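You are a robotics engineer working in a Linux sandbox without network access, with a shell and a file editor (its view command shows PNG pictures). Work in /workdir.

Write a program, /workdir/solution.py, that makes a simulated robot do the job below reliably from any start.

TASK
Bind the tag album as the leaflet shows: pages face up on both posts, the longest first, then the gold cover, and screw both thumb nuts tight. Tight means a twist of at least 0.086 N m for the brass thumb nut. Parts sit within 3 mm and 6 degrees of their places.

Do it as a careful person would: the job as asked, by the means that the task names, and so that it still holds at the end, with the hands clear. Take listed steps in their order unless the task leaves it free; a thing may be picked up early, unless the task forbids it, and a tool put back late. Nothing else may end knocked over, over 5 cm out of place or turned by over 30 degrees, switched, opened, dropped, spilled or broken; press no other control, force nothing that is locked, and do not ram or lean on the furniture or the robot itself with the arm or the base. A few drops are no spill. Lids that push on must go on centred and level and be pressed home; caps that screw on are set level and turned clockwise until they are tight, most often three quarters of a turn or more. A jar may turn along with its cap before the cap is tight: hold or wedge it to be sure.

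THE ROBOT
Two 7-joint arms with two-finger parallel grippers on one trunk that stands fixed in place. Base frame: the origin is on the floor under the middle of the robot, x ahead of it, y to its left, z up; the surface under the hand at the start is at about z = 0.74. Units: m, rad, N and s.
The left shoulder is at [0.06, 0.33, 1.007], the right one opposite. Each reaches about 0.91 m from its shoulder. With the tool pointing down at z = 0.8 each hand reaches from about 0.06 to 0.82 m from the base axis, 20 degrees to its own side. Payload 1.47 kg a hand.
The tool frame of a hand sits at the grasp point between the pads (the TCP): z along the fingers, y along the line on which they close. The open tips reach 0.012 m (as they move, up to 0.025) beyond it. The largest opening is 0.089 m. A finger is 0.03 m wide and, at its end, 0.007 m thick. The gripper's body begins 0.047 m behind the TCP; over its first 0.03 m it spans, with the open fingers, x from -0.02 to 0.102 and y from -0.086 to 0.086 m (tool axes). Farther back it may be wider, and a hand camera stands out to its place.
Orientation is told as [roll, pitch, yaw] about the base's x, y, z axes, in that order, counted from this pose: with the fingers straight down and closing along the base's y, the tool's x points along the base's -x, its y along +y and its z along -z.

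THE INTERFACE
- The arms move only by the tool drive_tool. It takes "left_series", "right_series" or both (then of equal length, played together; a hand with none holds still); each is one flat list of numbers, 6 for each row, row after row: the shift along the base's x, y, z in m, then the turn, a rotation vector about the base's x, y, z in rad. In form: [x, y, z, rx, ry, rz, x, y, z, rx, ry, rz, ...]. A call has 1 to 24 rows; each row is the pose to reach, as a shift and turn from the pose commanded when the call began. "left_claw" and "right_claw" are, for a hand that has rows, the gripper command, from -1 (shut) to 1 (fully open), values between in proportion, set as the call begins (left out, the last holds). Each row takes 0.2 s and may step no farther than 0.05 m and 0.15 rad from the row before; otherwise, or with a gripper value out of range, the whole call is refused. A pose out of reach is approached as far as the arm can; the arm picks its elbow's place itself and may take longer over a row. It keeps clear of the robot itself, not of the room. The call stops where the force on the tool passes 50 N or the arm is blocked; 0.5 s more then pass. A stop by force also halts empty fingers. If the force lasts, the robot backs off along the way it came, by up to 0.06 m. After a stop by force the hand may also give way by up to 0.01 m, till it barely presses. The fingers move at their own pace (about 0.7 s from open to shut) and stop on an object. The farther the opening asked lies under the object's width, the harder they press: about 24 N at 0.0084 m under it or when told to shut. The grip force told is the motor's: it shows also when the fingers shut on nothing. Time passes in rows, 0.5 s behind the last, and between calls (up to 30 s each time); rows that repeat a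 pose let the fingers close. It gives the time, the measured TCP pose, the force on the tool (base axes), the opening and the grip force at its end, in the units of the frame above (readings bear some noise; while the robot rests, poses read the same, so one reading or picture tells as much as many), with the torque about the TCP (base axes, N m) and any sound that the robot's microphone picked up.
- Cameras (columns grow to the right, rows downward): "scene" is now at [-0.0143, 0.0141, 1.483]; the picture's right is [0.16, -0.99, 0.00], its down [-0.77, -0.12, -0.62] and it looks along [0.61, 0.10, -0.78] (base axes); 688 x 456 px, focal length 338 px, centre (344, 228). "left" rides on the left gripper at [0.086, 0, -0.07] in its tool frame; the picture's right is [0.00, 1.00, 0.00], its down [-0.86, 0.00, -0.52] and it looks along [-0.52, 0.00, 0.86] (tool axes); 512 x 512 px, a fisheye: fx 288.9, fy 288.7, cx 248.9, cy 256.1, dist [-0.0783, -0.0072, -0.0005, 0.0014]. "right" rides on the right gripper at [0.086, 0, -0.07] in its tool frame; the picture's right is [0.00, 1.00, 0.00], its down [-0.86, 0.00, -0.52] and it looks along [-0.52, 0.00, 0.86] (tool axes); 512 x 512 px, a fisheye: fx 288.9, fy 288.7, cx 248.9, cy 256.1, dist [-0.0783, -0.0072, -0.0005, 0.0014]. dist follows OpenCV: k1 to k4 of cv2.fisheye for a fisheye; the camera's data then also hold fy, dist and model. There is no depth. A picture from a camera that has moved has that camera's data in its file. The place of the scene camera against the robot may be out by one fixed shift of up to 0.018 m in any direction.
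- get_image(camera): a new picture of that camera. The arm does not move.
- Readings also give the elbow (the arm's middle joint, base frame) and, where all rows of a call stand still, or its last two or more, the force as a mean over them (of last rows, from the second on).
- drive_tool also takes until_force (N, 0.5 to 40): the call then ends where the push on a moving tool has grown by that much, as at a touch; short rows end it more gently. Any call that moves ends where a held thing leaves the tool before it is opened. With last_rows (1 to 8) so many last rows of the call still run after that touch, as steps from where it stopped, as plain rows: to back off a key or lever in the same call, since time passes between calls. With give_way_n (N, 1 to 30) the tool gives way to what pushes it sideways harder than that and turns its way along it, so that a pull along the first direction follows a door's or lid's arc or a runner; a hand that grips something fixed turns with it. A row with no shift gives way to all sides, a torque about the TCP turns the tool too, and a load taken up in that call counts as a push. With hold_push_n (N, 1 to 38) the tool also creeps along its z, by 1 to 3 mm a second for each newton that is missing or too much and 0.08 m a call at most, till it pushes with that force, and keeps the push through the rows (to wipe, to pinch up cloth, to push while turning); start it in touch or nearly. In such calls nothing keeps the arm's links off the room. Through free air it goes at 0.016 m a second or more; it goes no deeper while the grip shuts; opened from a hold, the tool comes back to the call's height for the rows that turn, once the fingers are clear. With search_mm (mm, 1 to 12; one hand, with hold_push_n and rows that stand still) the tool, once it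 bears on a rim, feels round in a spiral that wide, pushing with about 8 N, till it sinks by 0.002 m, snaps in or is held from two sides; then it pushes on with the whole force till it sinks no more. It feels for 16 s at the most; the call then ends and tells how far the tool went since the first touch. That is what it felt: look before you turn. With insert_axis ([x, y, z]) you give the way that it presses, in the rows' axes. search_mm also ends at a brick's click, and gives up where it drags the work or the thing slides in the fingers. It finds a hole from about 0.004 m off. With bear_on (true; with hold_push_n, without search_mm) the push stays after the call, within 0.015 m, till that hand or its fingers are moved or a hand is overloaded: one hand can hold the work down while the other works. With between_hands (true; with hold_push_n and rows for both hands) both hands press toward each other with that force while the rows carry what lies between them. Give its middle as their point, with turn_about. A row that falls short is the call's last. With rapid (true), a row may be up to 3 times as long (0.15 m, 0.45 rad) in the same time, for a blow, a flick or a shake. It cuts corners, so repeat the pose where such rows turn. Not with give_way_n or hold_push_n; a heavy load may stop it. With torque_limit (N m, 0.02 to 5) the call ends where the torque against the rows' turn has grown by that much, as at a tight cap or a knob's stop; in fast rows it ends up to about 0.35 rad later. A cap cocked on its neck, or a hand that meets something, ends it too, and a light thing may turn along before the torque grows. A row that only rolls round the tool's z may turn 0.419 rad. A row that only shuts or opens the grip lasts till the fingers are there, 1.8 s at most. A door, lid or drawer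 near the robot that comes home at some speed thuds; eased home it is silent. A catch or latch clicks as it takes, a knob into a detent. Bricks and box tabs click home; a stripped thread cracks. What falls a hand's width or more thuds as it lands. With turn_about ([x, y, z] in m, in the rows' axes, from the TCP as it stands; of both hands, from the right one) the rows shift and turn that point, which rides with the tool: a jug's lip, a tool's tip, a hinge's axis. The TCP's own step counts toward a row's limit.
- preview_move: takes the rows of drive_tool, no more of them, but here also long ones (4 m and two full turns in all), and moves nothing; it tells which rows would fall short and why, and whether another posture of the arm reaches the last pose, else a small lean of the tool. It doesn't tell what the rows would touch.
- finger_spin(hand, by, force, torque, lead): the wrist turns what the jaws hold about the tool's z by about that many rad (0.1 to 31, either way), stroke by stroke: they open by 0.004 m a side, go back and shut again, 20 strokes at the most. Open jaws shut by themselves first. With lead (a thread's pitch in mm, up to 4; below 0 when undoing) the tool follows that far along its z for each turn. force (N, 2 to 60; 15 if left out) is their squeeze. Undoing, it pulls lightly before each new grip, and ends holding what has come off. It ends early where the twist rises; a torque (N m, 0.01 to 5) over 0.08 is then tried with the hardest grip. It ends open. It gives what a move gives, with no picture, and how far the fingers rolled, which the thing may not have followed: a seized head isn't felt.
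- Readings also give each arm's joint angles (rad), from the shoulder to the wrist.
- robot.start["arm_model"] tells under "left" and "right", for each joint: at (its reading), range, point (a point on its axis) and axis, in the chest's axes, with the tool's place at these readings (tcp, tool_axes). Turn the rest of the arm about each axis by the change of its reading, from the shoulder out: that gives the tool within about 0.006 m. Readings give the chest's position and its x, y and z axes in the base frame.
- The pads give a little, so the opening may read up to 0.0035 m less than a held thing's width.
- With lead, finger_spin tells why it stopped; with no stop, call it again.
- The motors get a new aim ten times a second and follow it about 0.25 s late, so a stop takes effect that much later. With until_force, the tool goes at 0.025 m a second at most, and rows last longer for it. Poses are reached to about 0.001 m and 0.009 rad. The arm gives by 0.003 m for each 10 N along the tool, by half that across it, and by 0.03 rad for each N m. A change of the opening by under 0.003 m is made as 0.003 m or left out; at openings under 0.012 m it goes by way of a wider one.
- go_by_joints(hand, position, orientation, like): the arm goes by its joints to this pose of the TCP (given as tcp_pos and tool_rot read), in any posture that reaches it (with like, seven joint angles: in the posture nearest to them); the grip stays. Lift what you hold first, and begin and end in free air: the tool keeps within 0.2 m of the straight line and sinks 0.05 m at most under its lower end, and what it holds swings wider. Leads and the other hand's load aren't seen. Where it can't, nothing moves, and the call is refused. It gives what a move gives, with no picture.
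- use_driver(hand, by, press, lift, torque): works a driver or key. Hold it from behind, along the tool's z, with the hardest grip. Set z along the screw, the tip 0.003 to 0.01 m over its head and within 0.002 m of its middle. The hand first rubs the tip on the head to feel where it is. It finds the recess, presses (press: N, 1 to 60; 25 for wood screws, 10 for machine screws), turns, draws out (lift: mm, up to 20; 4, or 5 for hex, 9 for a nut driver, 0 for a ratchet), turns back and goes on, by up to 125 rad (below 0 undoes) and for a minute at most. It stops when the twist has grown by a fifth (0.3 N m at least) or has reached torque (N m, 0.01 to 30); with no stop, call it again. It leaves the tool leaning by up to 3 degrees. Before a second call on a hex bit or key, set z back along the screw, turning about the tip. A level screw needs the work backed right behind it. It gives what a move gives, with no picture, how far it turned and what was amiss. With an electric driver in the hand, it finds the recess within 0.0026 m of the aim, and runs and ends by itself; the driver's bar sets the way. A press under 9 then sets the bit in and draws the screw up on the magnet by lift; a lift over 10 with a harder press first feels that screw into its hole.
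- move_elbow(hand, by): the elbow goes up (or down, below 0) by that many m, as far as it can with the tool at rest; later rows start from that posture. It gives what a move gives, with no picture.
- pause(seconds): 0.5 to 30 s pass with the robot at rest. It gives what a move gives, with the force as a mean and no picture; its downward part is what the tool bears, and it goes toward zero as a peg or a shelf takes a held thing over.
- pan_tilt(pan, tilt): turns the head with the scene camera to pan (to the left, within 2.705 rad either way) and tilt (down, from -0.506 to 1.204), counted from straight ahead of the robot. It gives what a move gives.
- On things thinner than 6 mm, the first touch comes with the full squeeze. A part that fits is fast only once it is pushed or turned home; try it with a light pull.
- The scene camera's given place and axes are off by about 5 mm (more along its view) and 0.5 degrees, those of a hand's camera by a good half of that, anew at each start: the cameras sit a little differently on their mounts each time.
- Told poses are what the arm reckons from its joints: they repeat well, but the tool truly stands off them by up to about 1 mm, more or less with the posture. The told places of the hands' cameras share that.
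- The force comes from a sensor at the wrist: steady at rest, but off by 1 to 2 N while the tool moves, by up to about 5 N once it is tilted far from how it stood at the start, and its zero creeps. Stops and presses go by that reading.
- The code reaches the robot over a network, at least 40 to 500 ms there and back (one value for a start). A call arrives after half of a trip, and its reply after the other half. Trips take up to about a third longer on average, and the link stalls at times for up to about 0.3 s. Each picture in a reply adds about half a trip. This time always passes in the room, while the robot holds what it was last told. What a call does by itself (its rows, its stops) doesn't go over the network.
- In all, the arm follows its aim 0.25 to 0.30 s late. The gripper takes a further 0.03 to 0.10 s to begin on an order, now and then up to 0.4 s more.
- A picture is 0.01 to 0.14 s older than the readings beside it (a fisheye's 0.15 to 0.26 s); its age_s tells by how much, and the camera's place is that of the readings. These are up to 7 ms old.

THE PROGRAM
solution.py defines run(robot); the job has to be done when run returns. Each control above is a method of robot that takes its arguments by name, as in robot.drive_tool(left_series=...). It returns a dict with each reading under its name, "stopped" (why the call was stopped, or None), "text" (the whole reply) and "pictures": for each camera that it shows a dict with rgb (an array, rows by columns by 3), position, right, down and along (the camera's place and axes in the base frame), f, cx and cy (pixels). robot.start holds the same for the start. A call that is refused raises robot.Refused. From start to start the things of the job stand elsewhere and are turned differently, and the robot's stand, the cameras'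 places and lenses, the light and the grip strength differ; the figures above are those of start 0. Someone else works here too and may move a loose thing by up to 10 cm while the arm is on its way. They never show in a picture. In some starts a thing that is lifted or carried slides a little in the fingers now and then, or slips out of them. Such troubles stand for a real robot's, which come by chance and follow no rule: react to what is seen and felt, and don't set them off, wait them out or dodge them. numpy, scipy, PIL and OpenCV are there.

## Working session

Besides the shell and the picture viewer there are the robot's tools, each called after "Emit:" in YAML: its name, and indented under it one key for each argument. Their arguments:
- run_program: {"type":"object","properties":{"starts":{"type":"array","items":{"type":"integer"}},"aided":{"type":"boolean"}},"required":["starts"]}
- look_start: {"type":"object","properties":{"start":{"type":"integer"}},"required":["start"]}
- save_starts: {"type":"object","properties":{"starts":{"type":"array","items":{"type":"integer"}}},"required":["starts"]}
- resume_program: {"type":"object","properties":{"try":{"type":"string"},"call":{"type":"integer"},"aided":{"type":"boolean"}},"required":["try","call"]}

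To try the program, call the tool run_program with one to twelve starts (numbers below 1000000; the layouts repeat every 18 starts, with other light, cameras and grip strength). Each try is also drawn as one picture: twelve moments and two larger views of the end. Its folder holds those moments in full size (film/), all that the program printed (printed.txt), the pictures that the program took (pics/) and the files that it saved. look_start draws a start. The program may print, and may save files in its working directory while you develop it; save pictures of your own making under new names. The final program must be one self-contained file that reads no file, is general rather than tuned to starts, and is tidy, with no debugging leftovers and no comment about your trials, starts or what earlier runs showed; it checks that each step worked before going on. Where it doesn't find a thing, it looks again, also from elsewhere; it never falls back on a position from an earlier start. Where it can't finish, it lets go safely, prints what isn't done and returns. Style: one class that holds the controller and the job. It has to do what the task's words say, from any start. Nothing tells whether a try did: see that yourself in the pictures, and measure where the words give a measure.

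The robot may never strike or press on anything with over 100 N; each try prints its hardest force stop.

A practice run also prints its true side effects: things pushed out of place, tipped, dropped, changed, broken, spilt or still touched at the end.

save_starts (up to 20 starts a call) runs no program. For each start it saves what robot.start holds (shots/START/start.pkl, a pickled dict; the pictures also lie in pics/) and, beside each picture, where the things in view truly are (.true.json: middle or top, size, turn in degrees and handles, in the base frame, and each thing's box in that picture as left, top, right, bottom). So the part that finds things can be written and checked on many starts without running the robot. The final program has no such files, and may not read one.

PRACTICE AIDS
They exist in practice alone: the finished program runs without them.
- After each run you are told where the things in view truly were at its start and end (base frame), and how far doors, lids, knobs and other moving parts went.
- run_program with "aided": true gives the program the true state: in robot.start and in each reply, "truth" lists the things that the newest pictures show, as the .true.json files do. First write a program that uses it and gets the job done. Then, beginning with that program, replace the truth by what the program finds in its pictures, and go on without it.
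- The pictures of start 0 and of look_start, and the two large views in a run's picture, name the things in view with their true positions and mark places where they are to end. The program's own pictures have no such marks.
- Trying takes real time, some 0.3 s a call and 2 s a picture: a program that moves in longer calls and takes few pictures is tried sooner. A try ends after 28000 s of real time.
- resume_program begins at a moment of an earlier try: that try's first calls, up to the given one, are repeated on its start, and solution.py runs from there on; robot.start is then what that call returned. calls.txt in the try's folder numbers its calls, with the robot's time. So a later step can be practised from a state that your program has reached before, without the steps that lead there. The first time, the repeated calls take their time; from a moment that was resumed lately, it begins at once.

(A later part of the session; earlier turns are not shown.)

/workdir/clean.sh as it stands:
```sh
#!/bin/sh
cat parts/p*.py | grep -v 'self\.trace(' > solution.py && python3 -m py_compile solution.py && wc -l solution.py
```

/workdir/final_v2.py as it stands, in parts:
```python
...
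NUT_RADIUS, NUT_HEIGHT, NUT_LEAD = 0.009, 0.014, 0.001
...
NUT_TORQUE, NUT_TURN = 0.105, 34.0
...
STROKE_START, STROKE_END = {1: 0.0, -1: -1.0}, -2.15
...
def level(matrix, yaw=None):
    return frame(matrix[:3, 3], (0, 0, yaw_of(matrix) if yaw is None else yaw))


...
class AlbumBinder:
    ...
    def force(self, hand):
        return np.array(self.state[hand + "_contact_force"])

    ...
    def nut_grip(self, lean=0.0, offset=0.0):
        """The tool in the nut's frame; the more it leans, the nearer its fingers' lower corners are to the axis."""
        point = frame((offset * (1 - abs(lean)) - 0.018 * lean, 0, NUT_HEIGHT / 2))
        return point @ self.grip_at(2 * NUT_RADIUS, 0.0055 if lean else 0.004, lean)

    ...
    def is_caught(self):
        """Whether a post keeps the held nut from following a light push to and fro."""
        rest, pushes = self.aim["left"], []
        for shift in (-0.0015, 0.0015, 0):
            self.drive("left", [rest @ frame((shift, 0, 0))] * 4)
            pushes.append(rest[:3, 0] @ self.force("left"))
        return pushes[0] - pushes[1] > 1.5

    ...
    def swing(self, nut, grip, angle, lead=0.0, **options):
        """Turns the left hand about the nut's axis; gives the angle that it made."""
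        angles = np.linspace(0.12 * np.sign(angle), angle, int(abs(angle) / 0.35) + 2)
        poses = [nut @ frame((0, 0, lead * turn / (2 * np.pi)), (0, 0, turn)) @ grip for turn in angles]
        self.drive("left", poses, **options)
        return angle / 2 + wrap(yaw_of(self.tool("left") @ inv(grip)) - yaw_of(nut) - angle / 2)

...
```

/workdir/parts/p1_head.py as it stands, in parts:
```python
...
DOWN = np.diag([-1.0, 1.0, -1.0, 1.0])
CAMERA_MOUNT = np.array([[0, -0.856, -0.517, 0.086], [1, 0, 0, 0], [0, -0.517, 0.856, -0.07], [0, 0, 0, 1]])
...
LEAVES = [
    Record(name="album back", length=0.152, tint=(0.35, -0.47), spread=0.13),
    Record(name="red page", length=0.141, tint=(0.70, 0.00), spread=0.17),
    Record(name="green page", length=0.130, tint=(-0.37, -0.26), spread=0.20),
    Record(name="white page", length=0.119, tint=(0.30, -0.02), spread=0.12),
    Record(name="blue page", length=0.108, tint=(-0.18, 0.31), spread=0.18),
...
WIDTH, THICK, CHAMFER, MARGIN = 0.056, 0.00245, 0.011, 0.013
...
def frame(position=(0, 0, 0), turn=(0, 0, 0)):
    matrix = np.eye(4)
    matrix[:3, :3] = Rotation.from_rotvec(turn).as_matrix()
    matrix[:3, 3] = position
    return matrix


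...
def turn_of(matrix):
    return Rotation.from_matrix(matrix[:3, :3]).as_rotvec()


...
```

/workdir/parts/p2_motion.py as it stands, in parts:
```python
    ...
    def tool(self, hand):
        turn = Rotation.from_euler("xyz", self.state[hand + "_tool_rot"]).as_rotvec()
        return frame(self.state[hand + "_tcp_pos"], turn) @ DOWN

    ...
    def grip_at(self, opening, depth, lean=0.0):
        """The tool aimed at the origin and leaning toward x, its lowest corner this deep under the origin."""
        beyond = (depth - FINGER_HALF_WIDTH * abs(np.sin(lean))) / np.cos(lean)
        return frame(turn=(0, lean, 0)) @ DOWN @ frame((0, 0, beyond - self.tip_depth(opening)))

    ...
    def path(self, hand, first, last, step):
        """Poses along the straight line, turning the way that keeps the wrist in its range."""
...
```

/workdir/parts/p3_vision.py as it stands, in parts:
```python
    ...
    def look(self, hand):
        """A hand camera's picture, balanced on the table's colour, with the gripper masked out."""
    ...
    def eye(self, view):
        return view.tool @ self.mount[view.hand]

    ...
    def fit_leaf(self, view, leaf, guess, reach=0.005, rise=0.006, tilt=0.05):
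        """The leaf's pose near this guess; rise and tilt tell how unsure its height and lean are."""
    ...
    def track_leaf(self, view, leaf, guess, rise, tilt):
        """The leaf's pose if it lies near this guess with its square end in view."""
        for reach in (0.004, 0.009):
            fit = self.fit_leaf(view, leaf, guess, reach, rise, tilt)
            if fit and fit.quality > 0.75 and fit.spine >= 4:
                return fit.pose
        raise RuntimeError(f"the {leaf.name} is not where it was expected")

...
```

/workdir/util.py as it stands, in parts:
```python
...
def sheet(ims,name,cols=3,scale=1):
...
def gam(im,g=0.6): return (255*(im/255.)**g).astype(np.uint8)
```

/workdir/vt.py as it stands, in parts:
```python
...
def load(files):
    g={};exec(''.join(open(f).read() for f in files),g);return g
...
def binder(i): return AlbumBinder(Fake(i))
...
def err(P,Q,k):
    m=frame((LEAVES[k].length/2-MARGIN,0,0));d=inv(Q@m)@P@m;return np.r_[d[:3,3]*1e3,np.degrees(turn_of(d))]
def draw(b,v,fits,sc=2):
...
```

View /workdir/my/o.png

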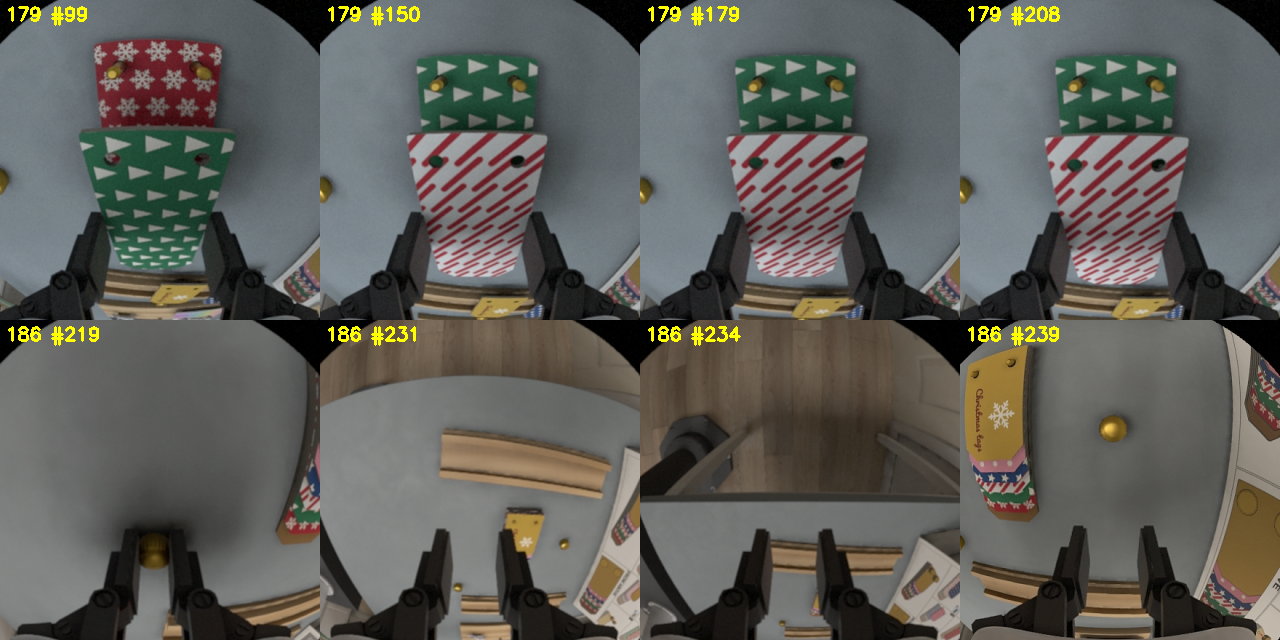

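```bash
cd /workdir && cat > t42.py <<'E'
from vt import *
def mk(b,s,n,w):
    f=glob.glob(f'runs/054_start{s}/pics/{n:03d}_*.png')[0];p=json.load(open(f[:-3]+'json'));p['rgb']=cv2.imread(f)[...,::-1].copy()
    E=np.eye(4);E[:3,:3]=np.array([p['right'],p['down'],p['along']]).T;E[:3,3]=p['position'];T=E@inv(CAMERA_MOUNT)
    b.robot.pic=p;b.robot.st={'left_tcp_pos':T[:3,3],'left_tool_rot':Rotation.from_matrix((T@DOWN)[:3,:3]).as_euler('xyz'),'left_width':w};return b.look('left')
b=binder(179);mk(b,179,90,.065);ims=[]
for n,k in((99,2),(129,2),(150,3),(179,3),(208,3),(251,5)):
    v=mk(b,179,n,.0555);leaf=LEAVES[k];A=frame((0,0,0),(0,0,np.radians(-86)));lean=round(turn_of(inv(A)@v.tool@DOWN)[1],1)
    grip=frame((leaf.length/2-MARGIN,0,0))@b.grip_at(WIDTH,THICK+.004,lean);g=v.tool@inv(grip);o=[]
    for reach in(.004,.009):
        f=b.fit_leaf(v,leaf,g,reach,.004,.08);o.append(f and 'q%.2f sup%d spine%d %s'%(f.quality,f.support,f.spine,np.round(err(f.pose,g,k),1)))
        if reach==.004 and n in(99,150,179): ims.append(draw(b,v,[(leaf,f)])[320:780,270:730])
    print(n,lean,*o,sep=' | ')
sheet(ims,'o',3,.9)
E
python3 t42.py
```

```text
99 | -0.2 | q0.72 sup13 spine5 [-4.5  0.6  2.7 -0.8  2.7 -0.4] | q0.68 sup13 spine5 [-4.7  0.5  1.8 -1.5  3.7 -0.8]
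129 | -0.2 | q1.00 sup18 spine5 [-5.2  0.7  1.7 -0.3  3.3 -0.2] | q1.00 sup18 spine5 [-5.3  0.7  1.5 -0.2  3.6 -0.2]
150 | -0.1 | q0.61 sup11 spine5 [-4.4  0.5  4.1 -3.6 -1.4 -1.3] | q1.00 sup18 spine5 [-4.9  0.8  0.8 -0.5  2.9 -0.1]
179 | -0.1 | q1.00 sup18 spine5 [-4.5  0.8  1.1 -0.6  3.2 -0.2] | q1.00 sup18 spine5 [-4.5  0.8  1.1 -0.6  3.2 -0.2]
208 | -0.1 | q1.00 sup16 spine5 [-4.7  0.7  5.4 -0.2  0.5  0. ] | q1.00 sup16 spine5 [-4.7  0.8  5.4 -0.3  0.5 -0. ]
251 | -0.1 | q1.00 sup12 spine5 [-4.8  0.8  5.2 -0.4  0.6  0.1] | q1.00 sup13 spine5 [-4.8  0.8  5.2 -0.3  0.6  0.2]
```

View /workdir/my/o.png

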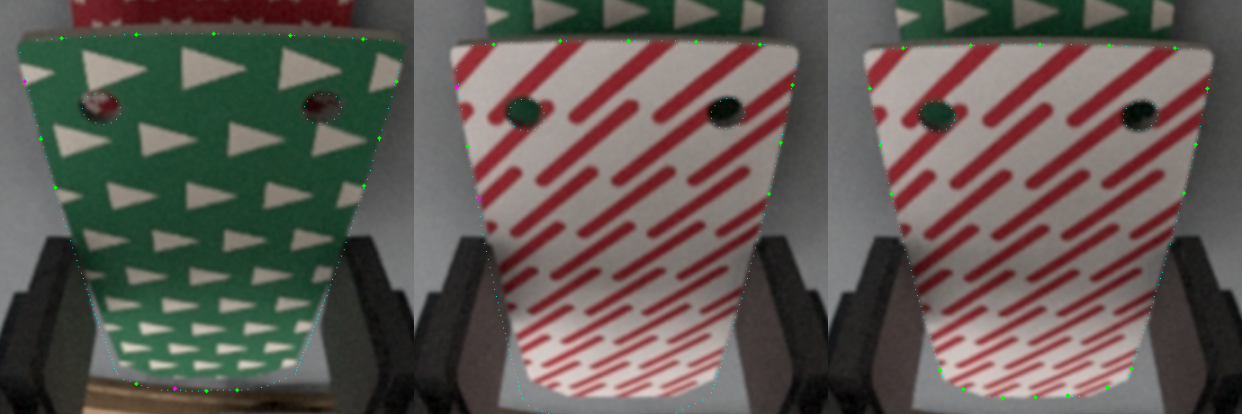

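```bash
cd /workdir
rm -rf parts_v9 && cp -r parts parts_v9 && python3 - <<'E'
p='parts/p3_vision.py';s=open(p).read()
old='''        for reach in (0.004, 0.009):
            fit = self.fit_leaf(view, leaf, guess, reach, rise, tilt)
'''
new='''        for pitch, reach in product((0, -tilt / 2, tilt / 2), (0.004, 0.009)):
            fit = self.fit_leaf(view, leaf, guess @ frame(turn=(0, pitch, 0)), reach, rise, tilt)
'''
assert s.count(old)==1;open(p,'w').write(s.replace(old,new))
E
cat > t43.py <<'E'
exec(open('t42.py').read().split('b=binder')[0])
b=binder(179);mk(b,179,90,.065);rng=np.random.default_rng(0)
for n,k in((99,2),(129,2),(150,3),(179,3),(208,3)):
    v=mk(b,179,n,.0555);leaf=LEAVES[k];lean=round(turn_of(inv(frame((0,0,0),(0,0,-1.5)))@v.tool@DOWN)[1],1)
    g0=v.tool@inv(frame((leaf.length/2-MARGIN,0,0))@b.grip_at(WIDTH,THICK+.004,lean));old=0;P=[]
    for t in range(20):
        g=g0@frame(rng.normal(0,.001,3)+(-.002,0,0),rng.normal(0,.008,3))
        old+=any(f and f.quality>.75 and f.spine>=4 for f in(b.fit_leaf(v,leaf,g,r,.004,.08) for r in(.004,.009)))
        try:P.append(b.track_leaf(v,leaf,g,.004,.08)[:3,3])
        except RuntimeError:pass
    print(n,'old',old,'new',len(P),'of 20; worst scatter mm',np.round(np.abs(P-np.median(P,0)).max(0)*1e3,1))
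E
python3 t43.py
cat > e19.py <<'E'
def body(s):
    s.load=Record(hand='left',width=.018,home=None,tries=0)
    s.is_caught();print(s.lines[-1][:70],s.force('right'))
    grip=s.nut_grip();axis=level(s.tool('left')@inv(grip))
    print('stroke',round(s.swing(axis,grip,STROKE_END,NUT_LEAD,torque_limit=NUT_TORQUE),2),(s.state['stopped'] or '')[:70])
E
python3 fresh.py e19.py
```

```text
99 old 6 new 20 of 20; worst scatter mm [0.5 0.5 0.3]
129 old 20 new 20 of 20; worst scatter mm [0.2 0.2 0.2]
150 old 20 new 20 of 20; worst scatter mm [0. 0. 0.]
179 old 20 new 20 of 20; worst scatter mm [0.7 0.3 0.6]
208 old 20 new 20 of 20; worst scatter mm [0. 0. 0.]
```

Emit:
resume_program:
  try: "054_start183"
  call: 336

```text
start 183: the program ran to its end; ended at 557 s after 4 calls; force stops 0; side effects: album red is still touched; album nut is still touched; picture: runs/055_start183/film.png
truly, at the start (base frame, m): album back middle [0.585, 0.019, 0.751], turned -102.0 degrees; red album page middle [0.55, -0.173, 0.757], turned -95.0 degrees; green album page middle [0.651, 0.189, 0.757], turned -82.0 degrees; white album page middle [0.481, 0.166, 0.757], turned -82.0 degrees; blue album page middle [0.721, -0.187, 0.757], turned -95.0 degrees; pink album page middle [0.566, 0.177, 0.757], turned -82.0 degrees; gold album cover middle [0.636, -0.18, 0.757], turned -95.0 degrees; brass thumb nut middle [0.667, 0.06, 0.747], turned 154.0 degrees; brass thumb nut middle [0.513, 0.029, 0.747], turned -119.0 degrees; page rest middle [0.566, 0.177, 0.748], turned -82.0 degrees; white joy topper middle [0.555, -0.34, 0.765], turned -90.0 degrees; page rest middle [0.636, -0.18, 0.748], turned -95.0 degrees; rainbow trimmings board middle [0.64,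 -0.34, 0.751], turned -90.0 degrees; silver jewel middle [0.63, -0.38, 0.765], turned -90.0 degrees; thick rainbow tag middle [0.705, -0.307, 0.763], turned -90.0 degrees; berry sprig middle [0.685, -0.379, 0.765], turned -90.0 degrees
truly, at the end (base frame, m): album back middle [0.584, 0.022, 0.752], turned -103.0 degrees; red album page middle [0.585, 0.028, 0.744], turned -103.0 degrees; green album page middle [0.587, 0.033, 0.747], turned -103.0 degrees; white album page middle [0.587, 0.039, 0.749], turned -103.0 degrees; blue album page middle [0.589, 0.044, 0.752], turned -103.0 degrees; pink album page middle [0.591, 0.049, 0.754], turned -102.0 degrees; gold album cover middle [0.591, 0.055, 0.757], turned -103.0 degrees; brass thumb nut middle [0.582, 0.087, 0.769], turned 26.0 degrees; brass thumb nut middle [0.615, 0.079, 0.765], turned 77.0 degrees; page rest middle [0.566, 0.177, 0.748], turned -82.0 degrees; page rest middle [0.636, -0.18, 0.748], turned -95.0 degrees; thick rainbow tag middle [0.705, -0.307, 0.763], turned -90.0 degrees; white joy topper middle [0.555, -0.34, 0.765], turned -90.0 degrees; rainbow trimmings board middle [0.64, -0.34, 0.751], turned -90.0 degrees; album leaflet middle [0.91, -0.014, 0.873], turned -93.0 degrees; silver jewel middle [0.63, -0.38, 0.765], turned -90.0 degrees
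 555.1 pushes [ 3.58 -0.02  2.29] | F[-0.2, 2.4, 0.1] Tz-0.01 w0.0180  [0.7 0.9 9.6]
stroke -2.15
```

```bash
cd /workdir && ./clean.sh && cp solution.py final_v3.py && md5sum solution.py && diff final_v2.py solution.py; grep -c "trace\|pickle\|open(\|truth" solution.py
```

```text
1038 solution.py
d71e8a6503d373088039b941881a21cf  solution.py
484,485c484,485
<         for reach in (0.004, 0.009):
<             fit = self.fit_leaf(view, leaf, guess, reach, rise, tilt)
---
>         for pitch, reach in product((0, -tilt / 2, tilt / 2), (0.004, 0.009)):
>             fit = self.fit_leaf(view, leaf, guess @ frame(turn=(0, pitch, 0)), reach, rise, tilt)
0
```

Emit:
run_program:
  starts: [187,188,189,190,191,192,193,194,195,196,197,198]

```text
start 187: the program ran to its end; ended at 811 s after 497 calls; force stops 0; side effects: none; picture: runs/056_start187/film.png
truly, at the start (base frame, m): album back middle [0.519, -0.031, 0.751], turned -88.0 degrees; red album page middle [0.509, -0.22, 0.757], turned -90.0 degrees; green album page middle [0.65, 0.173, 0.757], turned -90.0 degrees; white album page middle [0.478, 0.175, 0.757], turned -90.0 degrees; blue album page middle [0.681, -0.22, 0.757], turned -90.0 degrees; pink album page middle [0.564, 0.174, 0.757], turned -90.0 degrees; gold album cover middle [0.595, -0.22, 0.757], turned -90.0 degrees; brass thumb nut middle [0.397, -0.144, 0.747], turned -138.0 degrees; brass thumb nut middle [0.406, -0.056, 0.747], turned -66.0 degrees; white joy topper middle [0.505, -0.39, 0.765], turned -90.0 degrees; page rest middle [0.595, -0.22, 0.748], turned -90.0 degrees; silver jewel middle [0.58, -0.43, 0.765], turned -90.0 degrees; rainbow trimmings board middle [0.59, -0.39, 0.751], turned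 -90.0 degrees; thick rainbow tag middle [0.655, -0.357, 0.763], turned -90.0 degrees; berry sprig middle [0.635, -0.429, 0.765], turned -90.0 degrees; page rest middle [0.564, 0.174, 0.748], turned -90.0 degrees
truly, at the end (base frame, m): album back middle [0.513, -0.031, 0.751], turned -86.0 degrees; red album page middle [0.513, -0.026, 0.744], turned -86.0 degrees; green album page middle [0.512, -0.021, 0.746], turned -86.0 degrees; white album page middle [0.512, -0.015, 0.749], turned -85.0 degrees; blue album page middle [0.511, -0.01, 0.751], turned -86.0 degrees; pink album page middle [0.511, -0.004, 0.753], turned -86.0 degrees; gold album cover middle [0.51, 0.001, 0.756], turned -86.0 degrees; brass thumb nut middle [0.525, 0.033, 0.764], turned 79.0 degrees; brass thumb nut middle [0.491, 0.03, 0.764], turned 87.0 degrees; white joy topper middle [0.505, -0.39, 0.765], turned -90.0 degrees; silver jewel middle [0.58, -0.43, 0.765], turned -90.0 degrees; rainbow trimmings board middle [0.59, -0.39, 0.751], turned -90.0 degrees; berry sprig middle [0.635, -0.429, 0.765], turned -90.0 degrees; thick rainbow tag middle [0.655, -0.357, 0.763], turned -90.0 degrees; page rest middle [0.564, 0.174, 0.748], turned -90.0 degrees; fir sprig middle [0.69, -0.428, 0.765], turned -90.0 degrees
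A thumb nut is tight, at 0.15 N m.
Setback: the left arm was stopped: stopped in row 5 (left hand): the held thing left the tool; the commanded pose is now the measured one.
A thumb nut is tight, at 0.15 N m.

start 188: the program ran to its end; ended at 1253 s after 704 calls; force stops 0; side effects: none; picture: runs/056_start188/film.png
truly, at the start (base frame, m): album back middle [0.626, 0.01, 0.751], turned -77.0 degrees; red album page middle [0.491, -0.153, 0.757], turned -98.0 degrees; green album page middle [0.717, 0.163, 0.757], turned -93.0 degrees; white album page middle [0.545, 0.171, 0.757], turned -93.0 degrees; blue album page middle [0.661, -0.178, 0.757], turned -98.0 degrees; pink album page middle [0.631, 0.167, 0.757], turned -93.0 degrees; gold album cover middle [0.576, -0.165, 0.757], turned -98.0 degrees; brass thumb nut middle [0.521, -0.011, 0.747], turned -14.0 degrees; brass thumb nut middle [0.715, 0.014, 0.747], turned -33.0 degrees; page rest middle [0.631, 0.167, 0.748], turned -93.0 degrees; page rest middle [0.576, -0.165, 0.748], turned -98.0 degrees; white joy topper middle [0.555, -0.34, 0.765], turned -90.0 degrees; silver jewel middle [0.63, -0.38, 0.765], turned -90.0 degrees; rainbow trimmings board middle [0.64, -0.34, 0.751], turned -90.0 degrees; thick rainbow tag middle [0.705, -0.307, 0.763], turned -90.0 degrees; berry sprig middle [0.685, -0.379, 0.765], turned -90.0 degrees
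truly, at the end (base frame, m): album back middle [0.636, -0.003, 0.751], turned -92.0 degrees; red album page middle [0.635, 0.003, 0.744], turned -93.0 degrees; green album page middle [0.635, 0.009, 0.746], turned -93.0 degrees; white album page middle [0.634, 0.014, 0.749], turned -95.0 degrees; blue album page middle [0.635, 0.019, 0.751], turned -95.0 degrees; pink album page middle [0.635, 0.025, 0.754], turned -95.0 degrees; gold album cover middle [0.637, 0.03, 0.756], turned -95.0 degrees; brass thumb nut middle [0.655, 0.06, 0.769], turned -8.0 degrees; brass thumb nut middle [0.551, 0.072, 0.747], turned -31.0 degrees; white joy topper middle [0.555, -0.34, 0.765], turned -90.0 degrees; silver jewel middle [0.63, -0.38, 0.765], turned -90.0 degrees; rainbow trimmings board middle [0.64, -0.34, 0.751], turned -90.0 degrees; berry sprig middle [0.685, -0.379, 0.765], turned -90.0 degrees; page rest middle [0.631, 0.167, 0.748], turned -93.0 degrees; thick rainbow tag middle [0.705, -0.307, 0.763], turned -90.0 degrees; page rest middle [0.576, -0.165, 0.748], turned -98.0 degrees
Setback: the left arm was stopped: stopped in row 8 (left hand): the held thing left the tool; the commanded pose is now the measured one.
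Setback: the thumb nut missed its post.
Setback: the thumb nut missed its post.
Setback: the thumb nut missed its post.
Setback: the thumb nut missed its post.
Setback: the thumb nut missed its post.
Setback: the thumb nut missed its post.
Setback: the thumb nut missed its post.
Setback: the thumb nut missed its post.
Setback: the thumb nut missed its post.
Setback: the thumb nut missed its post.
Setback: the thumb nut missed its post.
Not done: screwing on the first thumb nut, screwing on the second thumb nut.

start 189: the program ran to its end; ended at 786 s after 493 calls; force stops 0; side effects: none; picture: runs/056_start189/film.png
truly, at the start (base frame, m): album back middle [0.598, -0.04, 0.751], turned -79.0 degrees; red album page middle [0.562, -0.278, 0.757], turned -92.0 degrees; green album page middle [0.709, 0.111, 0.757], turned -93.0 degrees; white album page middle [0.537, 0.12, 0.757], turned -93.0 degrees; blue album page middle [0.734, -0.285, 0.757], turned -92.0 degrees; pink album page middle [0.623, 0.115, 0.757], turned -93.0 degrees; gold album cover middle [0.648, -0.281, 0.757], turned -92.0 degrees; brass thumb nut middle [0.678, -0.192, 0.747], turned -72.0 degrees; brass thumb nut middle [0.752, -0.013, 0.747], turned 83.0 degrees; page rest middle [0.623, 0.115, 0.748], turned -93.0 degrees; white joy topper middle [0.555, -0.44, 0.765], turned -90.0 degrees; page rest middle [0.648, -0.281, 0.748], turned -92.0 degrees
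truly, at the end (base frame, m): album back middle [0.596, -0.042, 0.751], turned -78.0 degrees; red album page middle [0.594, -0.037, 0.744], turned -78.0 degrees; green album page middle [0.593, -0.031, 0.746], turned -78.0 degrees; white album page middle [0.592, -0.026, 0.749], turned -78.0 degrees; blue album page middle [0.591, -0.02, 0.751], turned -78.0 degrees; pink album page middle [0.59, -0.015, 0.753], turned -78.0 degrees; gold album cover middle [0.589, -0.01, 0.756], turned -78.0 degrees; brass thumb nut middle [0.566, 0.016, 0.764], turned 149.0 degrees; brass thumb nut middle [0.599, 0.023, 0.764], turned -48.0 degrees; white joy topper middle [0.555, -0.44, 0.765], turned -90.0 degrees; silver jewel middle [0.63, -0.48, 0.765], turned -90.0 degrees; rainbow trimmings board middle [0.64, -0.44, 0.751], turned -90.0 degrees; berry sprig middle [0.685, -0.479, 0.765], turned -90.0 degrees; thick rainbow tag middle [0.705, -0.407, 0.763], turned -90.0 degrees; page rest middle [0.648, -0.281, 0.748], turned -92.0 degrees; fir sprig middle [0.74, -0.478, 0.765], turned -90.0 degrees
A thumb nut is tight, at 0.17 N m.
A thumb nut is tight, at 0.16 N m.

start 190: the program ran to its end; ended at 850 s after 486 calls; force stops 0; side effects: none; picture: runs/056_start190/film.png
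truly, at the start (base frame, m): album back middle [0.624, 0.042, 0.751], turned -78.0 degrees; red album page middle [0.483, -0.152, 0.757], turned -102.0 degrees; green album page middle [0.734, 0.215, 0.757], turned -85.0 degrees; white album page middle [0.562, 0.2, 0.757], turned -85.0 degrees; blue album page middle [0.651, -0.189, 0.757], turned -102.0 degrees; pink album page middle [0.648, 0.208, 0.757], turned -85.0 degrees; gold album cover middle [0.567, -0.171, 0.757], turned -102.0 degrees; brass thumb nut middle [0.526, 0.068, 0.747], turned 87.0 degrees; brass thumb nut middle [0.671, -0.078, 0.747], turned -46.0 degrees; page rest middle [0.648, 0.208, 0.748], turned -85.0 degrees; white joy topper middle [0.555, -0.34, 0.765], turned -90.0 degrees; page rest middle [0.567, -0.171, 0.748], turned -102.0 degrees; silver jewel middle [0.63, -0.38, 0.765], turned -90.0 degrees; rainbow trimmings board middle [0.64, -0.34, 0.751], turned -90.0 degrees; thick rainbow tag middle [0.705, -0.307, 0.763], turned -90.0 degrees
truly, at the end (base frame, m): album back middle [0.622, 0.041, 0.751], turned -80.0 degrees; red album page middle [0.621, 0.046, 0.744], turned -80.0 degrees; green album page middle [0.62, 0.052, 0.746], turned -80.0 degrees; white album page middle [0.619, 0.057, 0.749], turned -80.0 degrees; blue album page middle [0.618, 0.063, 0.751], turned -80.0 degrees; pink album page middle [0.617, 0.068, 0.753], turned -79.0 degrees; gold album cover middle [0.616, 0.073, 0.756], turned -79.0 degrees; brass thumb nut middle [0.627, 0.106, 0.764], turned -49.0 degrees; brass thumb nut middle [0.594, 0.1, 0.764], turned 175.0 degrees; white joy topper middle [0.555, -0.34, 0.765], turned -90.0 degrees; silver jewel middle [0.63, -0.38, 0.765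], turned -90.0 degrees; rainbow trimmings board middle [0.64, -0.34, 0.751], turned -90.0 degrees; berry sprig middle [0.685, -0.379, 0.765], turned -90.0 degrees; page rest middle [0.648, 0.208, 0.748], turned -85.0 degrees; page rest middle [0.567, -0.171, 0.748], turned -102.0 degrees; thick rainbow tag middle [0.705, -0.307, 0.763], turned -90.0 degrees
A thumb nut is tight, at 0.15 N m.
A thumb nut is tight, at 0.18 N m.

start 191: the program ran to its end; ended at 775 s after 489 calls; force stops 0; side effects: none; picture: runs/056_start191/film.png
truly, at the start (base frame, m): album back middle [0.602, 0.001, 0.751], turned -71.0 degrees; red album page middle [0.518, -0.178, 0.757], turned -92.0 degrees; green album page middle [0.732, 0.147, 0.757], turned -100.0 degrees; white album page middle [0.563, 0.178, 0.757], turned -100.0 degrees; blue album page middle [0.69, -0.183, 0.757], turned -92.0 degrees; pink album page middle [0.648, 0.162, 0.757], turned -100.0 degrees; gold album cover middle [0.604, -0.181, 0.757], turned -92.0 degrees; brass thumb nut middle [0.474, 0.054, 0.747], turned -32.0 degrees; brass thumb nut middle [0.831, 0.218, 0.747], turned -27.0 degrees; page rest middle [0.604, -0.181, 0.748], turned -92.0 degrees; white joy topper middle [0.555, -0.34, 0.765], turned -90.0 degrees; page rest middle [0.648, 0.162, 0.748], turned -100.0 degrees; rainbow trimmings board middle [0.64, -0.34, 0.751], turned -90.0 degrees; silver jewel middle [0.63, -0.38, 0.765], turned -90.0 degrees; thick rainbow tag middle [0.705, -0.307, 0.763], turned -90.0 degrees; berry sprig middle [0.685, -0.379, 0.765], turned -90.0 degrees
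truly, at the end (base frame, m): album back middle [0.6, 0.002, 0.751], turned -72.0 degrees; red album page middle [0.598, 0.008, 0.744], turned -72.0 degrees; green album page middle [0.597, 0.013, 0.746], turned -72.0 degrees; white album page middle [0.595, 0.018, 0.749], turned -72.0 degrees; blue album page middle [0.593, 0.024, 0.751], turned -72.0 degrees; pink album page middle [0.591, 0.029, 0.753], turned -72.0 degrees; gold album cover middle [0.589, 0.034, 0.756], turned -72.0 degrees; brass thumb nut middle [0.565, 0.057, 0.764], turned -167.0 degrees; brass thumb nut middle [0.597, 0.067, 0.764], turned -156.0 degrees; white joy topper middle [0.555, -0.34, 0.765], turned -90.0 degrees; silver jewel middle [0.63, -0.38, 0.765], turned -90.0 degrees; rainbow trimmings board middle [0.64, -0.34, 0.751], turned -90.0 degrees; berry sprig middle [0.685, -0.379, 0.765], turned -90.0 degrees; thick rainbow tag middle [0.705, -0.307, 0.763], turned -90.0 degrees; page rest middle [0.648, 0.162, 0.748], turned -100.0 degrees; page rest middle [0.604, -0.181, 0.748], turned -92.0 degrees
A thumb nut is tight, at 0.17 N m.
A thumb nut is tight, at 0.16 N m.

start 192: the program ran to its end; ended at 763 s after 478 calls; force stops 0; side effects: none; picture: runs/056_start192/film.png
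truly, at the start (base frame, m): album back middle [0.539, 0.061, 0.751], turned -90.0 degrees; red album page middle [0.416, -0.087, 0.757], turned -111.0 degrees; green album page middle [0.683, 0.226, 0.757], turned -91.0 degrees; white album page middle [0.511, 0.23, 0.757], turned -91.0 degrees; blue album page middle [0.576, -0.149, 0.757], turned -111.0 degrees; pink album page middle [0.597, 0.228, 0.757], turned -91.0 degrees; gold album cover middle [0.496, -0.118, 0.757], turned -111.0 degrees; brass thumb nut middle [0.611, -0.006, 0.747], turned 180.0 degrees; brass thumb nut middle [0.401, 0.128, 0.747], turned -55.0 degrees; page rest middle [0.597, 0.228, 0.748], turned -91.0 degrees; page rest middle [0.496, -0.118, 0.748], turned -111.0 degrees; white joy topper middle [0.505, -0.29, 0.765], turned -90.0 degrees; silver jewel middle [0.58, -0.33, 0.765], turned -90.0 degrees; rainbow trimmings board middle [0.59, -0.29, 0.751], turned -90.0 degrees; thick rainbow tag middle [0.655, -0.257, 0.763], turned -90.0 degrees; berry sprig middle [0.635, -0.329, 0.765], turned -90.0 degrees
truly, at the end (base frame, m): album back middle [0.533, 0.062, 0.751], turned -88.0 degrees; red album page middle [0.533, 0.068, 0.744], turned -88.0 degrees; green album page middle [0.533, 0.074, 0.746], turned -88.0 degrees; white album page middle [0.532, 0.079, 0.749], turned -88.0 degrees; blue album page middle [0.532, 0.085, 0.751], turned -88.0 degrees; pink album page middle [0.532, 0.09, 0.753], turned -88.0 degrees; gold album cover middle [0.531, 0.096, 0.756], turned -88.0 degrees; brass thumb nut middle [0.548, 0.126, 0.764], turned 51.0 degrees; brass thumb nut middle [0.514, 0.125, 0.764], turned 117.0 degrees; white joy topper middle [0.505, -0.29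, 0.765], turned -90.0 degrees; silver jewel middle [0.58, -0.33, 0.765], turned -90.0 degrees; rainbow trimmings board middle [0.59, -0.29, 0.751], turned -90.0 degrees; berry sprig middle [0.635, -0.329, 0.765], turned -90.0 degrees; page rest middle [0.597, 0.228, 0.748], turned -91.0 degrees; burgundy trimmings board middle [0.59, -0.66, 0.751], turned -90.0 degrees; sample card middle [0.685, -0.475, 0.745], turned -90.0 degrees
A thumb nut is tight, at 0.20 N m.
A thumb nut is tight, at 0.18 N m.

start 193: the program ran to its end; ended at 780 s after 484 calls; force stops 0; side effects: none; picture: runs/056_start193/film.png
truly, at the start (base frame, m): album back middle [0.523, -0.066, 0.751], turned -81.0 degrees; red album page middle [0.502, -0.234, 0.757], turned -85.0 degrees; green album page middle [0.623, 0.138, 0.757], turned -76.0 degrees; white album page middle [0.456, 0.095, 0.757], turned -76.0 degrees; blue album page middle [0.673, -0.218, 0.757], turned -85.0 degrees; pink album page middle [0.539, 0.116, 0.757], turned -76.0 degrees; gold album cover middle [0.588, -0.226, 0.757], turned -85.0 degrees; brass thumb nut middle [0.601, -0.124, 0.747], turned 23.0 degrees; brass thumb nut middle [0.653, -0.103, 0.747], turned 150.0 degrees; white joy topper middle [0.505, -0.39, 0.765], turned -90.0 degrees; page rest middle [0.588, -0.226, 0.748], turned -85.0 degrees; silver jewel middle [0.58, -0.43, 0.765], turned -90.0 degrees; page rest middle [0.539, 0.116, 0.748], turned -76.0 degrees; rainbow trimmings board middle [0.59, -0.39, 0.751], turned -90.0 degrees; thick rainbow tag middle [0.655, -0.357, 0.763], turned -90.0 degrees; berry sprig middle [0.635, -0.429, 0.765], turned -90.0 degrees
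truly, at the end (base frame, m): album back middle [0.519, -0.063, 0.751], turned -79.0 degrees; red album page middle [0.517, -0.057, 0.744], turned -78.0 degrees; green album page middle [0.516, -0.052, 0.746], turned -78.0 degrees; white album page middle [0.515, -0.047, 0.749], turned -78.0 degrees; blue album page middle [0.513, -0.041, 0.751], turned -79.0 degrees; pink album page middle [0.513, -0.036, 0.753], turned -79.0 degrees; gold album cover middle [0.511, -0.031, 0.756], turned -80.0 degrees; brass thumb nut middle [0.523, 0.002, 0.764], turned -114.0 degrees; brass thumb nut middle [0.49, -0.005, 0.764], turned 7.0 degrees; white joy topper middle [0.505, -0.39, 0.765], turned -90.0 degrees; silver jewel middle [0.58, -0.43, 0.765], turned -90.0 degrees; rainbow trimmings board middle [0.59, -0.39, 0.751], turned -90.0 degrees; berry sprig middle [0.635, -0.429, 0.765], turned -90.0 degrees; thick rainbow tag middle [0.655, -0.357, 0.763], turned -90.0 degrees; fir sprig middle [0.69, -0.428, 0.765], turned -90.0 degrees; page rest middle [0.588, -0.226, 0.748], turned -85.0 degrees
A thumb nut is tight, at 0.18 N m.
A thumb nut is tight, at 0.18 N m.

start 194: the program ran to its end; ended at 910 s after 490 calls; force stops 0; side effects: none; picture: runs/056_start194/film.png
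truly, at the start (base frame, m): album back middle [0.581, -0.043, 0.751], turned -88.0 degrees; red album page middle [0.477, -0.232, 0.757], turned -85.0 degrees; green album page middle [0.669, 0.158, 0.757], turned -91.0 degrees; white album page middle [0.497, 0.16, 0.757], turned -91.0 degrees; blue album page middle [0.648, -0.215, 0.757], turned -85.0 degrees; pink album page middle [0.583, 0.159, 0.757], turned -91.0 degrees; gold album cover middle [0.563, -0.224, 0.757], turned -85.0 degrees; brass thumb nut middle [0.67, -0.015, 0.747], turned 151.0 degrees; brass thumb nut middle [0.484, -0.047, 0.747], turned -152.0 degrees; page rest middle [0.583, 0.159, 0.748], turned -91.0 degrees; white joy topper middle [0.505, -0.39, 0.765], turned -90.0 degrees; page rest middle [0.563, -0.224, 0.748], turned -85.0 degrees; silver jewel middle [0.58, -0.43, 0.765], turned -90.0 degrees; rainbow trimmings board middle [0.59, -0.39, 0.751], turned -90.0 degrees; thick rainbow tag middle [0.655, -0.357, 0.763], turned -90.0 degrees; berry sprig middle [0.635, -0.429, 0.765], turned -90.0 degrees
truly, at the end (base frame, m): album back middle [0.578, -0.042, 0.751], turned -87.0 degrees; red album page middle [0.578, -0.038, 0.744], turned -87.0 degrees; green album page middle [0.578, -0.032, 0.746], turned -87.0 degrees; white album page middle [0.578, -0.026, 0.749], turned -87.0 degrees; blue album page middle [0.578, -0.02, 0.751], turned -87.0 degrees; pink album page middle [0.577, -0.015, 0.753], turned -87.0 degrees; gold album cover middle [0.577, -0.01, 0.756], turned -87.0 degrees; brass thumb nut middle [0.592, 0.021, 0.764], turned 11.0 degrees; brass thumb nut middle [0.558, 0.02, 0.764], turned 62.0 degrees; white joy topper middle [0.505, -0.39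, 0.765], turned -90.0 degrees; silver jewel middle [0.58, -0.43, 0.765], turned -90.0 degrees; rainbow trimmings board middle [0.59, -0.39, 0.751], turned -90.0 degrees; berry sprig middle [0.635, -0.429, 0.765], turned -90.0 degrees; thick rainbow tag middle [0.655, -0.357, 0.763], turned -90.0 degrees; page rest middle [0.563, -0.224, 0.748], turned -85.0 degrees; fir sprig middle [0.69, -0.428, 0.765], turned -90.0 degrees
A thumb nut is tight, at 0.15 N m.
Setback: the grasp missed.
A thumb nut is tight, at 0.17 N m.

start 195: the program ran to its end; ended at 848 s after 493 calls; force stops 0; side effects: none; picture: runs/056_start195/film.png
truly, at the start (base frame, m): album back middle [0.535, -0.054, 0.751], turned -105.0 degrees; red album page middle [0.454, -0.267, 0.757], turned -87.0 degrees; green album page middle [0.636, 0.105, 0.757], turned -92.0 degrees; white album page middle [0.465, 0.111, 0.757], turned -92.0 degrees; blue album page middle [0.626, -0.257, 0.757], turned -87.0 degrees; pink album page middle [0.551, 0.108, 0.757], turned -92.0 degrees; gold album cover middle [0.54, -0.262, 0.757], turned -87.0 degrees; brass thumb nut middle [0.636, 0.007, 0.747], turned -127.0 degrees; brass thumb nut middle [0.62, -0.062, 0.747], turned -88.0 degrees; page rest middle [0.551, 0.108, 0.748], turned -92.0 degrees; page rest middle [0.54, -0.262, 0.748], turned -87.0 degrees; white joy topper middle [0.505, -0.44, 0.765], turned -90.0 degrees; rainbow trimmings board middle [0.59, -0.44, 0.751], turned -90.0 degrees; silver jewel middle [0.58, -0.48, 0.765], turned -90.0 degrees; thick rainbow tag middle [0.655, -0.407, 0.763], turned -90.0 degrees; berry sprig middle [0.635, -0.479, 0.765], turned -90.0 degrees
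truly, at the end (base frame, m): album back middle [0.533, -0.05, 0.751], turned -102.0 degrees; red album page middle [0.534, -0.045, 0.744], turned -102.0 degrees; green album page middle [0.535, -0.039, 0.746], turned -102.0 degrees; white album page middle [0.536, -0.034, 0.749], turned -102.0 degrees; blue album page middle [0.539, -0.029, 0.751], turned -100.0 degrees; pink album page middle [0.538, -0.023, 0.753], turned -101.0 degrees; gold album cover middle [0.538, -0.017, 0.756], turned -104.0 degrees; brass thumb nut middle [0.562, 0.008, 0.764], turned 15.0 degrees; brass thumb nut middle [0.529, 0.015, 0.764], turned 21.0 degrees; white joy topper middle [0.505, -0.44, 0.765], turned -90.0 degrees; silver jewel middle [0.58, -0.48, 0.765], turned -90.0 degrees; rainbow trimmings board middle [0.59, -0.44, 0.751], turned -90.0 degrees; berry sprig middle [0.635, -0.479, 0.765], turned -90.0 degrees; page rest middle [0.54, -0.262, 0.748], turned -87.0 degrees; thick rainbow tag middle [0.655, -0.407, 0.763], turned -90.0 degrees; fir sprig middle [0.69, -0.478, 0.765], turned -90.0 degrees
A thumb nut is tight, at 0.15 N m.
A thumb nut is tight, at 0.19 N m.

start 196: the program ran to its end; ended at 814 s after 481 calls; force stops 0; side effects: none; picture: runs/056_start196/film.png
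truly, at the start (base frame, m): album back middle [0.562, -0.054, 0.751], turned -91.0 degrees; red album page middle [0.467, -0.208, 0.757], turned -91.0 degrees; green album page middle [0.68, 0.151, 0.757], turned -82.0 degrees; white album page middle [0.51, 0.126, 0.757], turned -82.0 degrees; blue album page middle [0.639, -0.211, 0.757], turned -91.0 degrees; pink album page middle [0.595, 0.138, 0.757], turned -82.0 degrees; gold album cover middle [0.553, -0.21, 0.757], turned -91.0 degrees; brass thumb nut middle [0.684, -0.08, 0.747], turned -26.0 degrees; brass thumb nut middle [0.46, -0.093, 0.747], turned 145.0 degrees; page rest middle [0.595, 0.138, 0.748], turned -82.0 degrees; page rest middle [0.553, -0.21, 0.748], turned -91.0 degrees; white joy topper middle [0.505, -0.39, 0.765], turned -90.0 degrees; silver jewel middle [0.58, -0.43, 0.765], turned -90.0 degrees; rainbow trimmings board middle [0.59, -0.39, 0.751], turned -90.0 degrees; thick rainbow tag middle [0.655, -0.357, 0.763], turned -90.0 degrees; berry sprig middle [0.635, -0.429, 0.765], turned -90.0 degrees
truly, at the end (base frame, m): album back middle [0.558, -0.052, 0.751], turned -89.0 degrees; red album page middle [0.558, -0.046, 0.744], turned -89.0 degrees; green album page middle [0.558, -0.04, 0.746], turned -89.0 degrees; white album page middle [0.558, -0.035, 0.749], turned -89.0 degrees; blue album page middle [0.558, -0.029, 0.751], turned -89.0 degrees; pink album page middle [0.558, -0.024, 0.753], turned -88.0 degrees; gold album cover middle [0.556, -0.018, 0.756], turned -89.0 degrees; brass thumb nut middle [0.574, 0.011, 0.764], turned 153.0 degrees; brass thumb nut middle [0.54, 0.011, 0.764], turned -2.0 degrees; white joy topper middle [0.505, -0.39,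 0.765], turned -90.0 degrees; silver jewel middle [0.58, -0.43, 0.765], turned -90.0 degrees; rainbow trimmings board middle [0.59, -0.39, 0.751], turned -90.0 degrees; berry sprig middle [0.635, -0.429, 0.765], turned -90.0 degrees; thick rainbow tag middle [0.655, -0.357, 0.763], turned -90.0 degrees; fir sprig middle [0.69, -0.428, 0.765], turned -90.0 degrees; page rest middle [0.553, -0.21, 0.748], turned -91.0 degrees
A thumb nut is tight, at 0.14 N m.
A thumb nut is tight, at 0.18 N m.

start 197: the program ran to its end; ended at 776 s after 485 calls; force stops 0; side effects: none; picture: runs/056_start197/film.png
truly, at the start (base frame, m): album back middle [0.649, -0.083, 0.751], turned -87.0 degrees; red album page middle [0.6, -0.26, 0.757], turned -99.0 degrees; green album page middle [0.676, 0.089, 0.757], turned -101.0 degrees; white album page middle [0.507, 0.121, 0.757], turned -101.0 degrees; blue album page middle [0.77, -0.286, 0.757], turned -99.0 degrees; pink album page middle [0.591, 0.105, 0.757], turned -101.0 degrees; gold album cover middle [0.685, -0.273, 0.757], turned -99.0 degrees; brass thumb nut middle [0.527, -0.091, 0.747], turned 100.0 degrees; brass thumb nut middle [0.673, -0.351, 0.747], turned 7.0 degrees; white joy topper middle [0.605, -0.44, 0.765], turned -90.0 degrees; page rest middle [0.685, -0.273, 0.748], turned -99.0 degrees; page rest middle [0.591, 0.105, 0.748], turned -101.0 degrees; rainbow trimmings board middle [0.69, -0.44, 0.751], turned -90.0 degrees; silver jewel middle [0.68, -0.48, 0.765], turned -90.0 degrees; thick rainbow tag middle [0.755, -0.407, 0.763], turned -90.0 degrees; berry sprig middle [0.735, -0.479, 0.765], turned -90.0 degrees
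truly, at the end (base frame, m): album back middle [0.648, -0.084, 0.751], turned -90.0 degrees; red album page middle [0.649, -0.078, 0.744], turned -90.0 degrees; green album page middle [0.648, -0.072, 0.746], turned -90.0 degrees; white album page middle [0.649, -0.067, 0.749], turned -90.0 degrees; blue album page middle [0.649, -0.062, 0.751], turned -90.0 degrees; pink album page middle [0.649, -0.056, 0.753], turned -90.0 degrees; gold album cover middle [0.649, -0.051, 0.756], turned -89.0 degrees; brass thumb nut middle [0.665, -0.021, 0.764], turned -49.0 degrees; brass thumb nut middle [0.631, -0.021, 0.764], turned -148.0 degrees; white joy topper middle [0.605, -0.44, 0.765], turned -90.0 degrees; silver jewel middle [0.68, -0.48, 0.765], turned -90.0 degrees; rainbow trimmings board middle [0.69, -0.44, 0.751], turned -90.0 degrees; berry sprig middle [0.735, -0.479, 0.765], turned -90.0 degrees; page rest middle [0.685, -0.273, 0.748], turned -99.0 degrees; page rest middle [0.591, 0.105, 0.748], turned -101.0 degrees; thick rainbow tag middle [0.755, -0.407, 0.763], turned -90.0 degrees
A thumb nut is tight, at 0.17 N m.
A thumb nut is tight, at 0.21 N m.

start 198: the program ran to its end; ended at 793 s after 479 calls; force stops 0; side effects: none; picture: runs/056_start198/film.png
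truly, at the start (base frame, m): album back middle [0.605, 0.097, 0.751], turned -59.0 degrees; red album page middle [0.541, -0.121, 0.757], turned -98.0 degrees; green album page middle [0.719, 0.261, 0.757], turned -88.0 degrees; white album page middle [0.547, 0.254, 0.757], turned -88.0 degrees; blue album page middle [0.712, -0.144, 0.757], turned -98.0 degrees; pink album page middle [0.633, 0.258, 0.757], turned -88.0 degrees; gold album cover middle [0.627, -0.133, 0.757], turned -98.0 degrees; brass thumb nut middle [0.39, 0.074, 0.747], turned 51.0 degrees; brass thumb nut middle [0.642, -0.026, 0.747], turned 168.0 degrees; page rest middle [0.633, 0.258, 0.748], turned -88.0 degrees; white joy topper middle [0.555, -0.29, 0.765], turned -90.0 degrees; page rest middle [0.627, -0.133, 0.748], turned -98.0 degrees
truly, at the end (base frame, m): album back middle [0.602, 0.099, 0.751], turned -60.0 degrees; red album page middle [0.599, 0.104, 0.744], turned -60.0 degrees; green album page middle [0.597, 0.109, 0.746], turned -60.0 degrees; white album page middle [0.594, 0.113, 0.749], turned -60.0 degrees; blue album page middle [0.591, 0.118, 0.751], turned -60.0 degrees; pink album page middle [0.588, 0.122, 0.753], turned -60.0 degrees; gold album cover middle [0.586, 0.127, 0.756], turned -60.0 degrees; brass thumb nut middle [0.556, 0.144, 0.764], turned -98.0 degrees; brass thumb nut middle [0.585, 0.162, 0.764], turned 51.0 degrees; white joy topper middle [0.555, -0.29, 0.765], turned -90.0 degrees; silver jewel middle [0.63, -0.33, 0.765], turned -90.0 degrees; page rest middle [0.633, 0.258, 0.748], turned -88.0 degrees; rainbow trimmings board middle [0.64, -0.29, 0.751], turned -90.0 degrees; berry sprig middle [0.685, -0.329, 0.765], turned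 -90.0 degrees; burgundy trimmings board middle [0.64, -0.66, 0.751], turned -90.0 degrees; sample card middle [0.735, -0.475, 0.745], turned -90.0 degrees
A thumb nut is tight, at 0.18 N m.
A thumb nut is tight, at 0.16 N m.
```

```bash
cd /workdir
ls runs/056_start188/pics | grep png | sed 's/.png//; s/_left/L/; s/_right/R/' | sed -n 43,62p | tr '\n' ' '; echo; awk 'NR>=172 && NR<=204 {printf "%s:%.1f%s ", $1,$2-p,substr($4,1,1)} {p=$2}' runs/056_start188/calls.txt
python3 - <<'E'
import glob,cv2,sys
sys.path.insert(0,'/workdir')
from util import *
F=sorted(glob.glob('runs/056_start188/pics/*.png'));ims=[]
for f in (F[47],F[49],F[53],F[-1]):
    im=gam(cv2.resize(cv2.imread(f)[0:440,36:476,::-1],(300,300),interpolation=cv2.INTER_AREA),.75).copy();cv2.putText(im,f.split('/')[-1],(5,20),0,.6,(255,255,0),2);ims.append(im)
sheet(ims,'o',4)
E
```

```text
202R 205R 209L 213L 216L 222L 225L 232R 237L 240L 243L 254L 260L 263L 292R 296L 299L 302L 308L 311L 
172:1.1d 173:1.2p 174:0.1g 175:3.2d 176:1.1p 177:0.2g 178:3.0d 179:3.6d 180:1.2p 181:0.2g 182:2.3d 183:1.2p 184:0.2g 185:7.1d 186:1.1p 187:0.2g 188:4.0d 189:2.6d 190:1.3d 191:1.2p 192:0.2g 193:1.7d 194:1.2p 195:0.2g 196:2.7d 197:1.3d 198:0.9d 199:3.5d 200:2.9d 201:1.2p 202:0.1g 203:3.0d 204:3.5d 
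```

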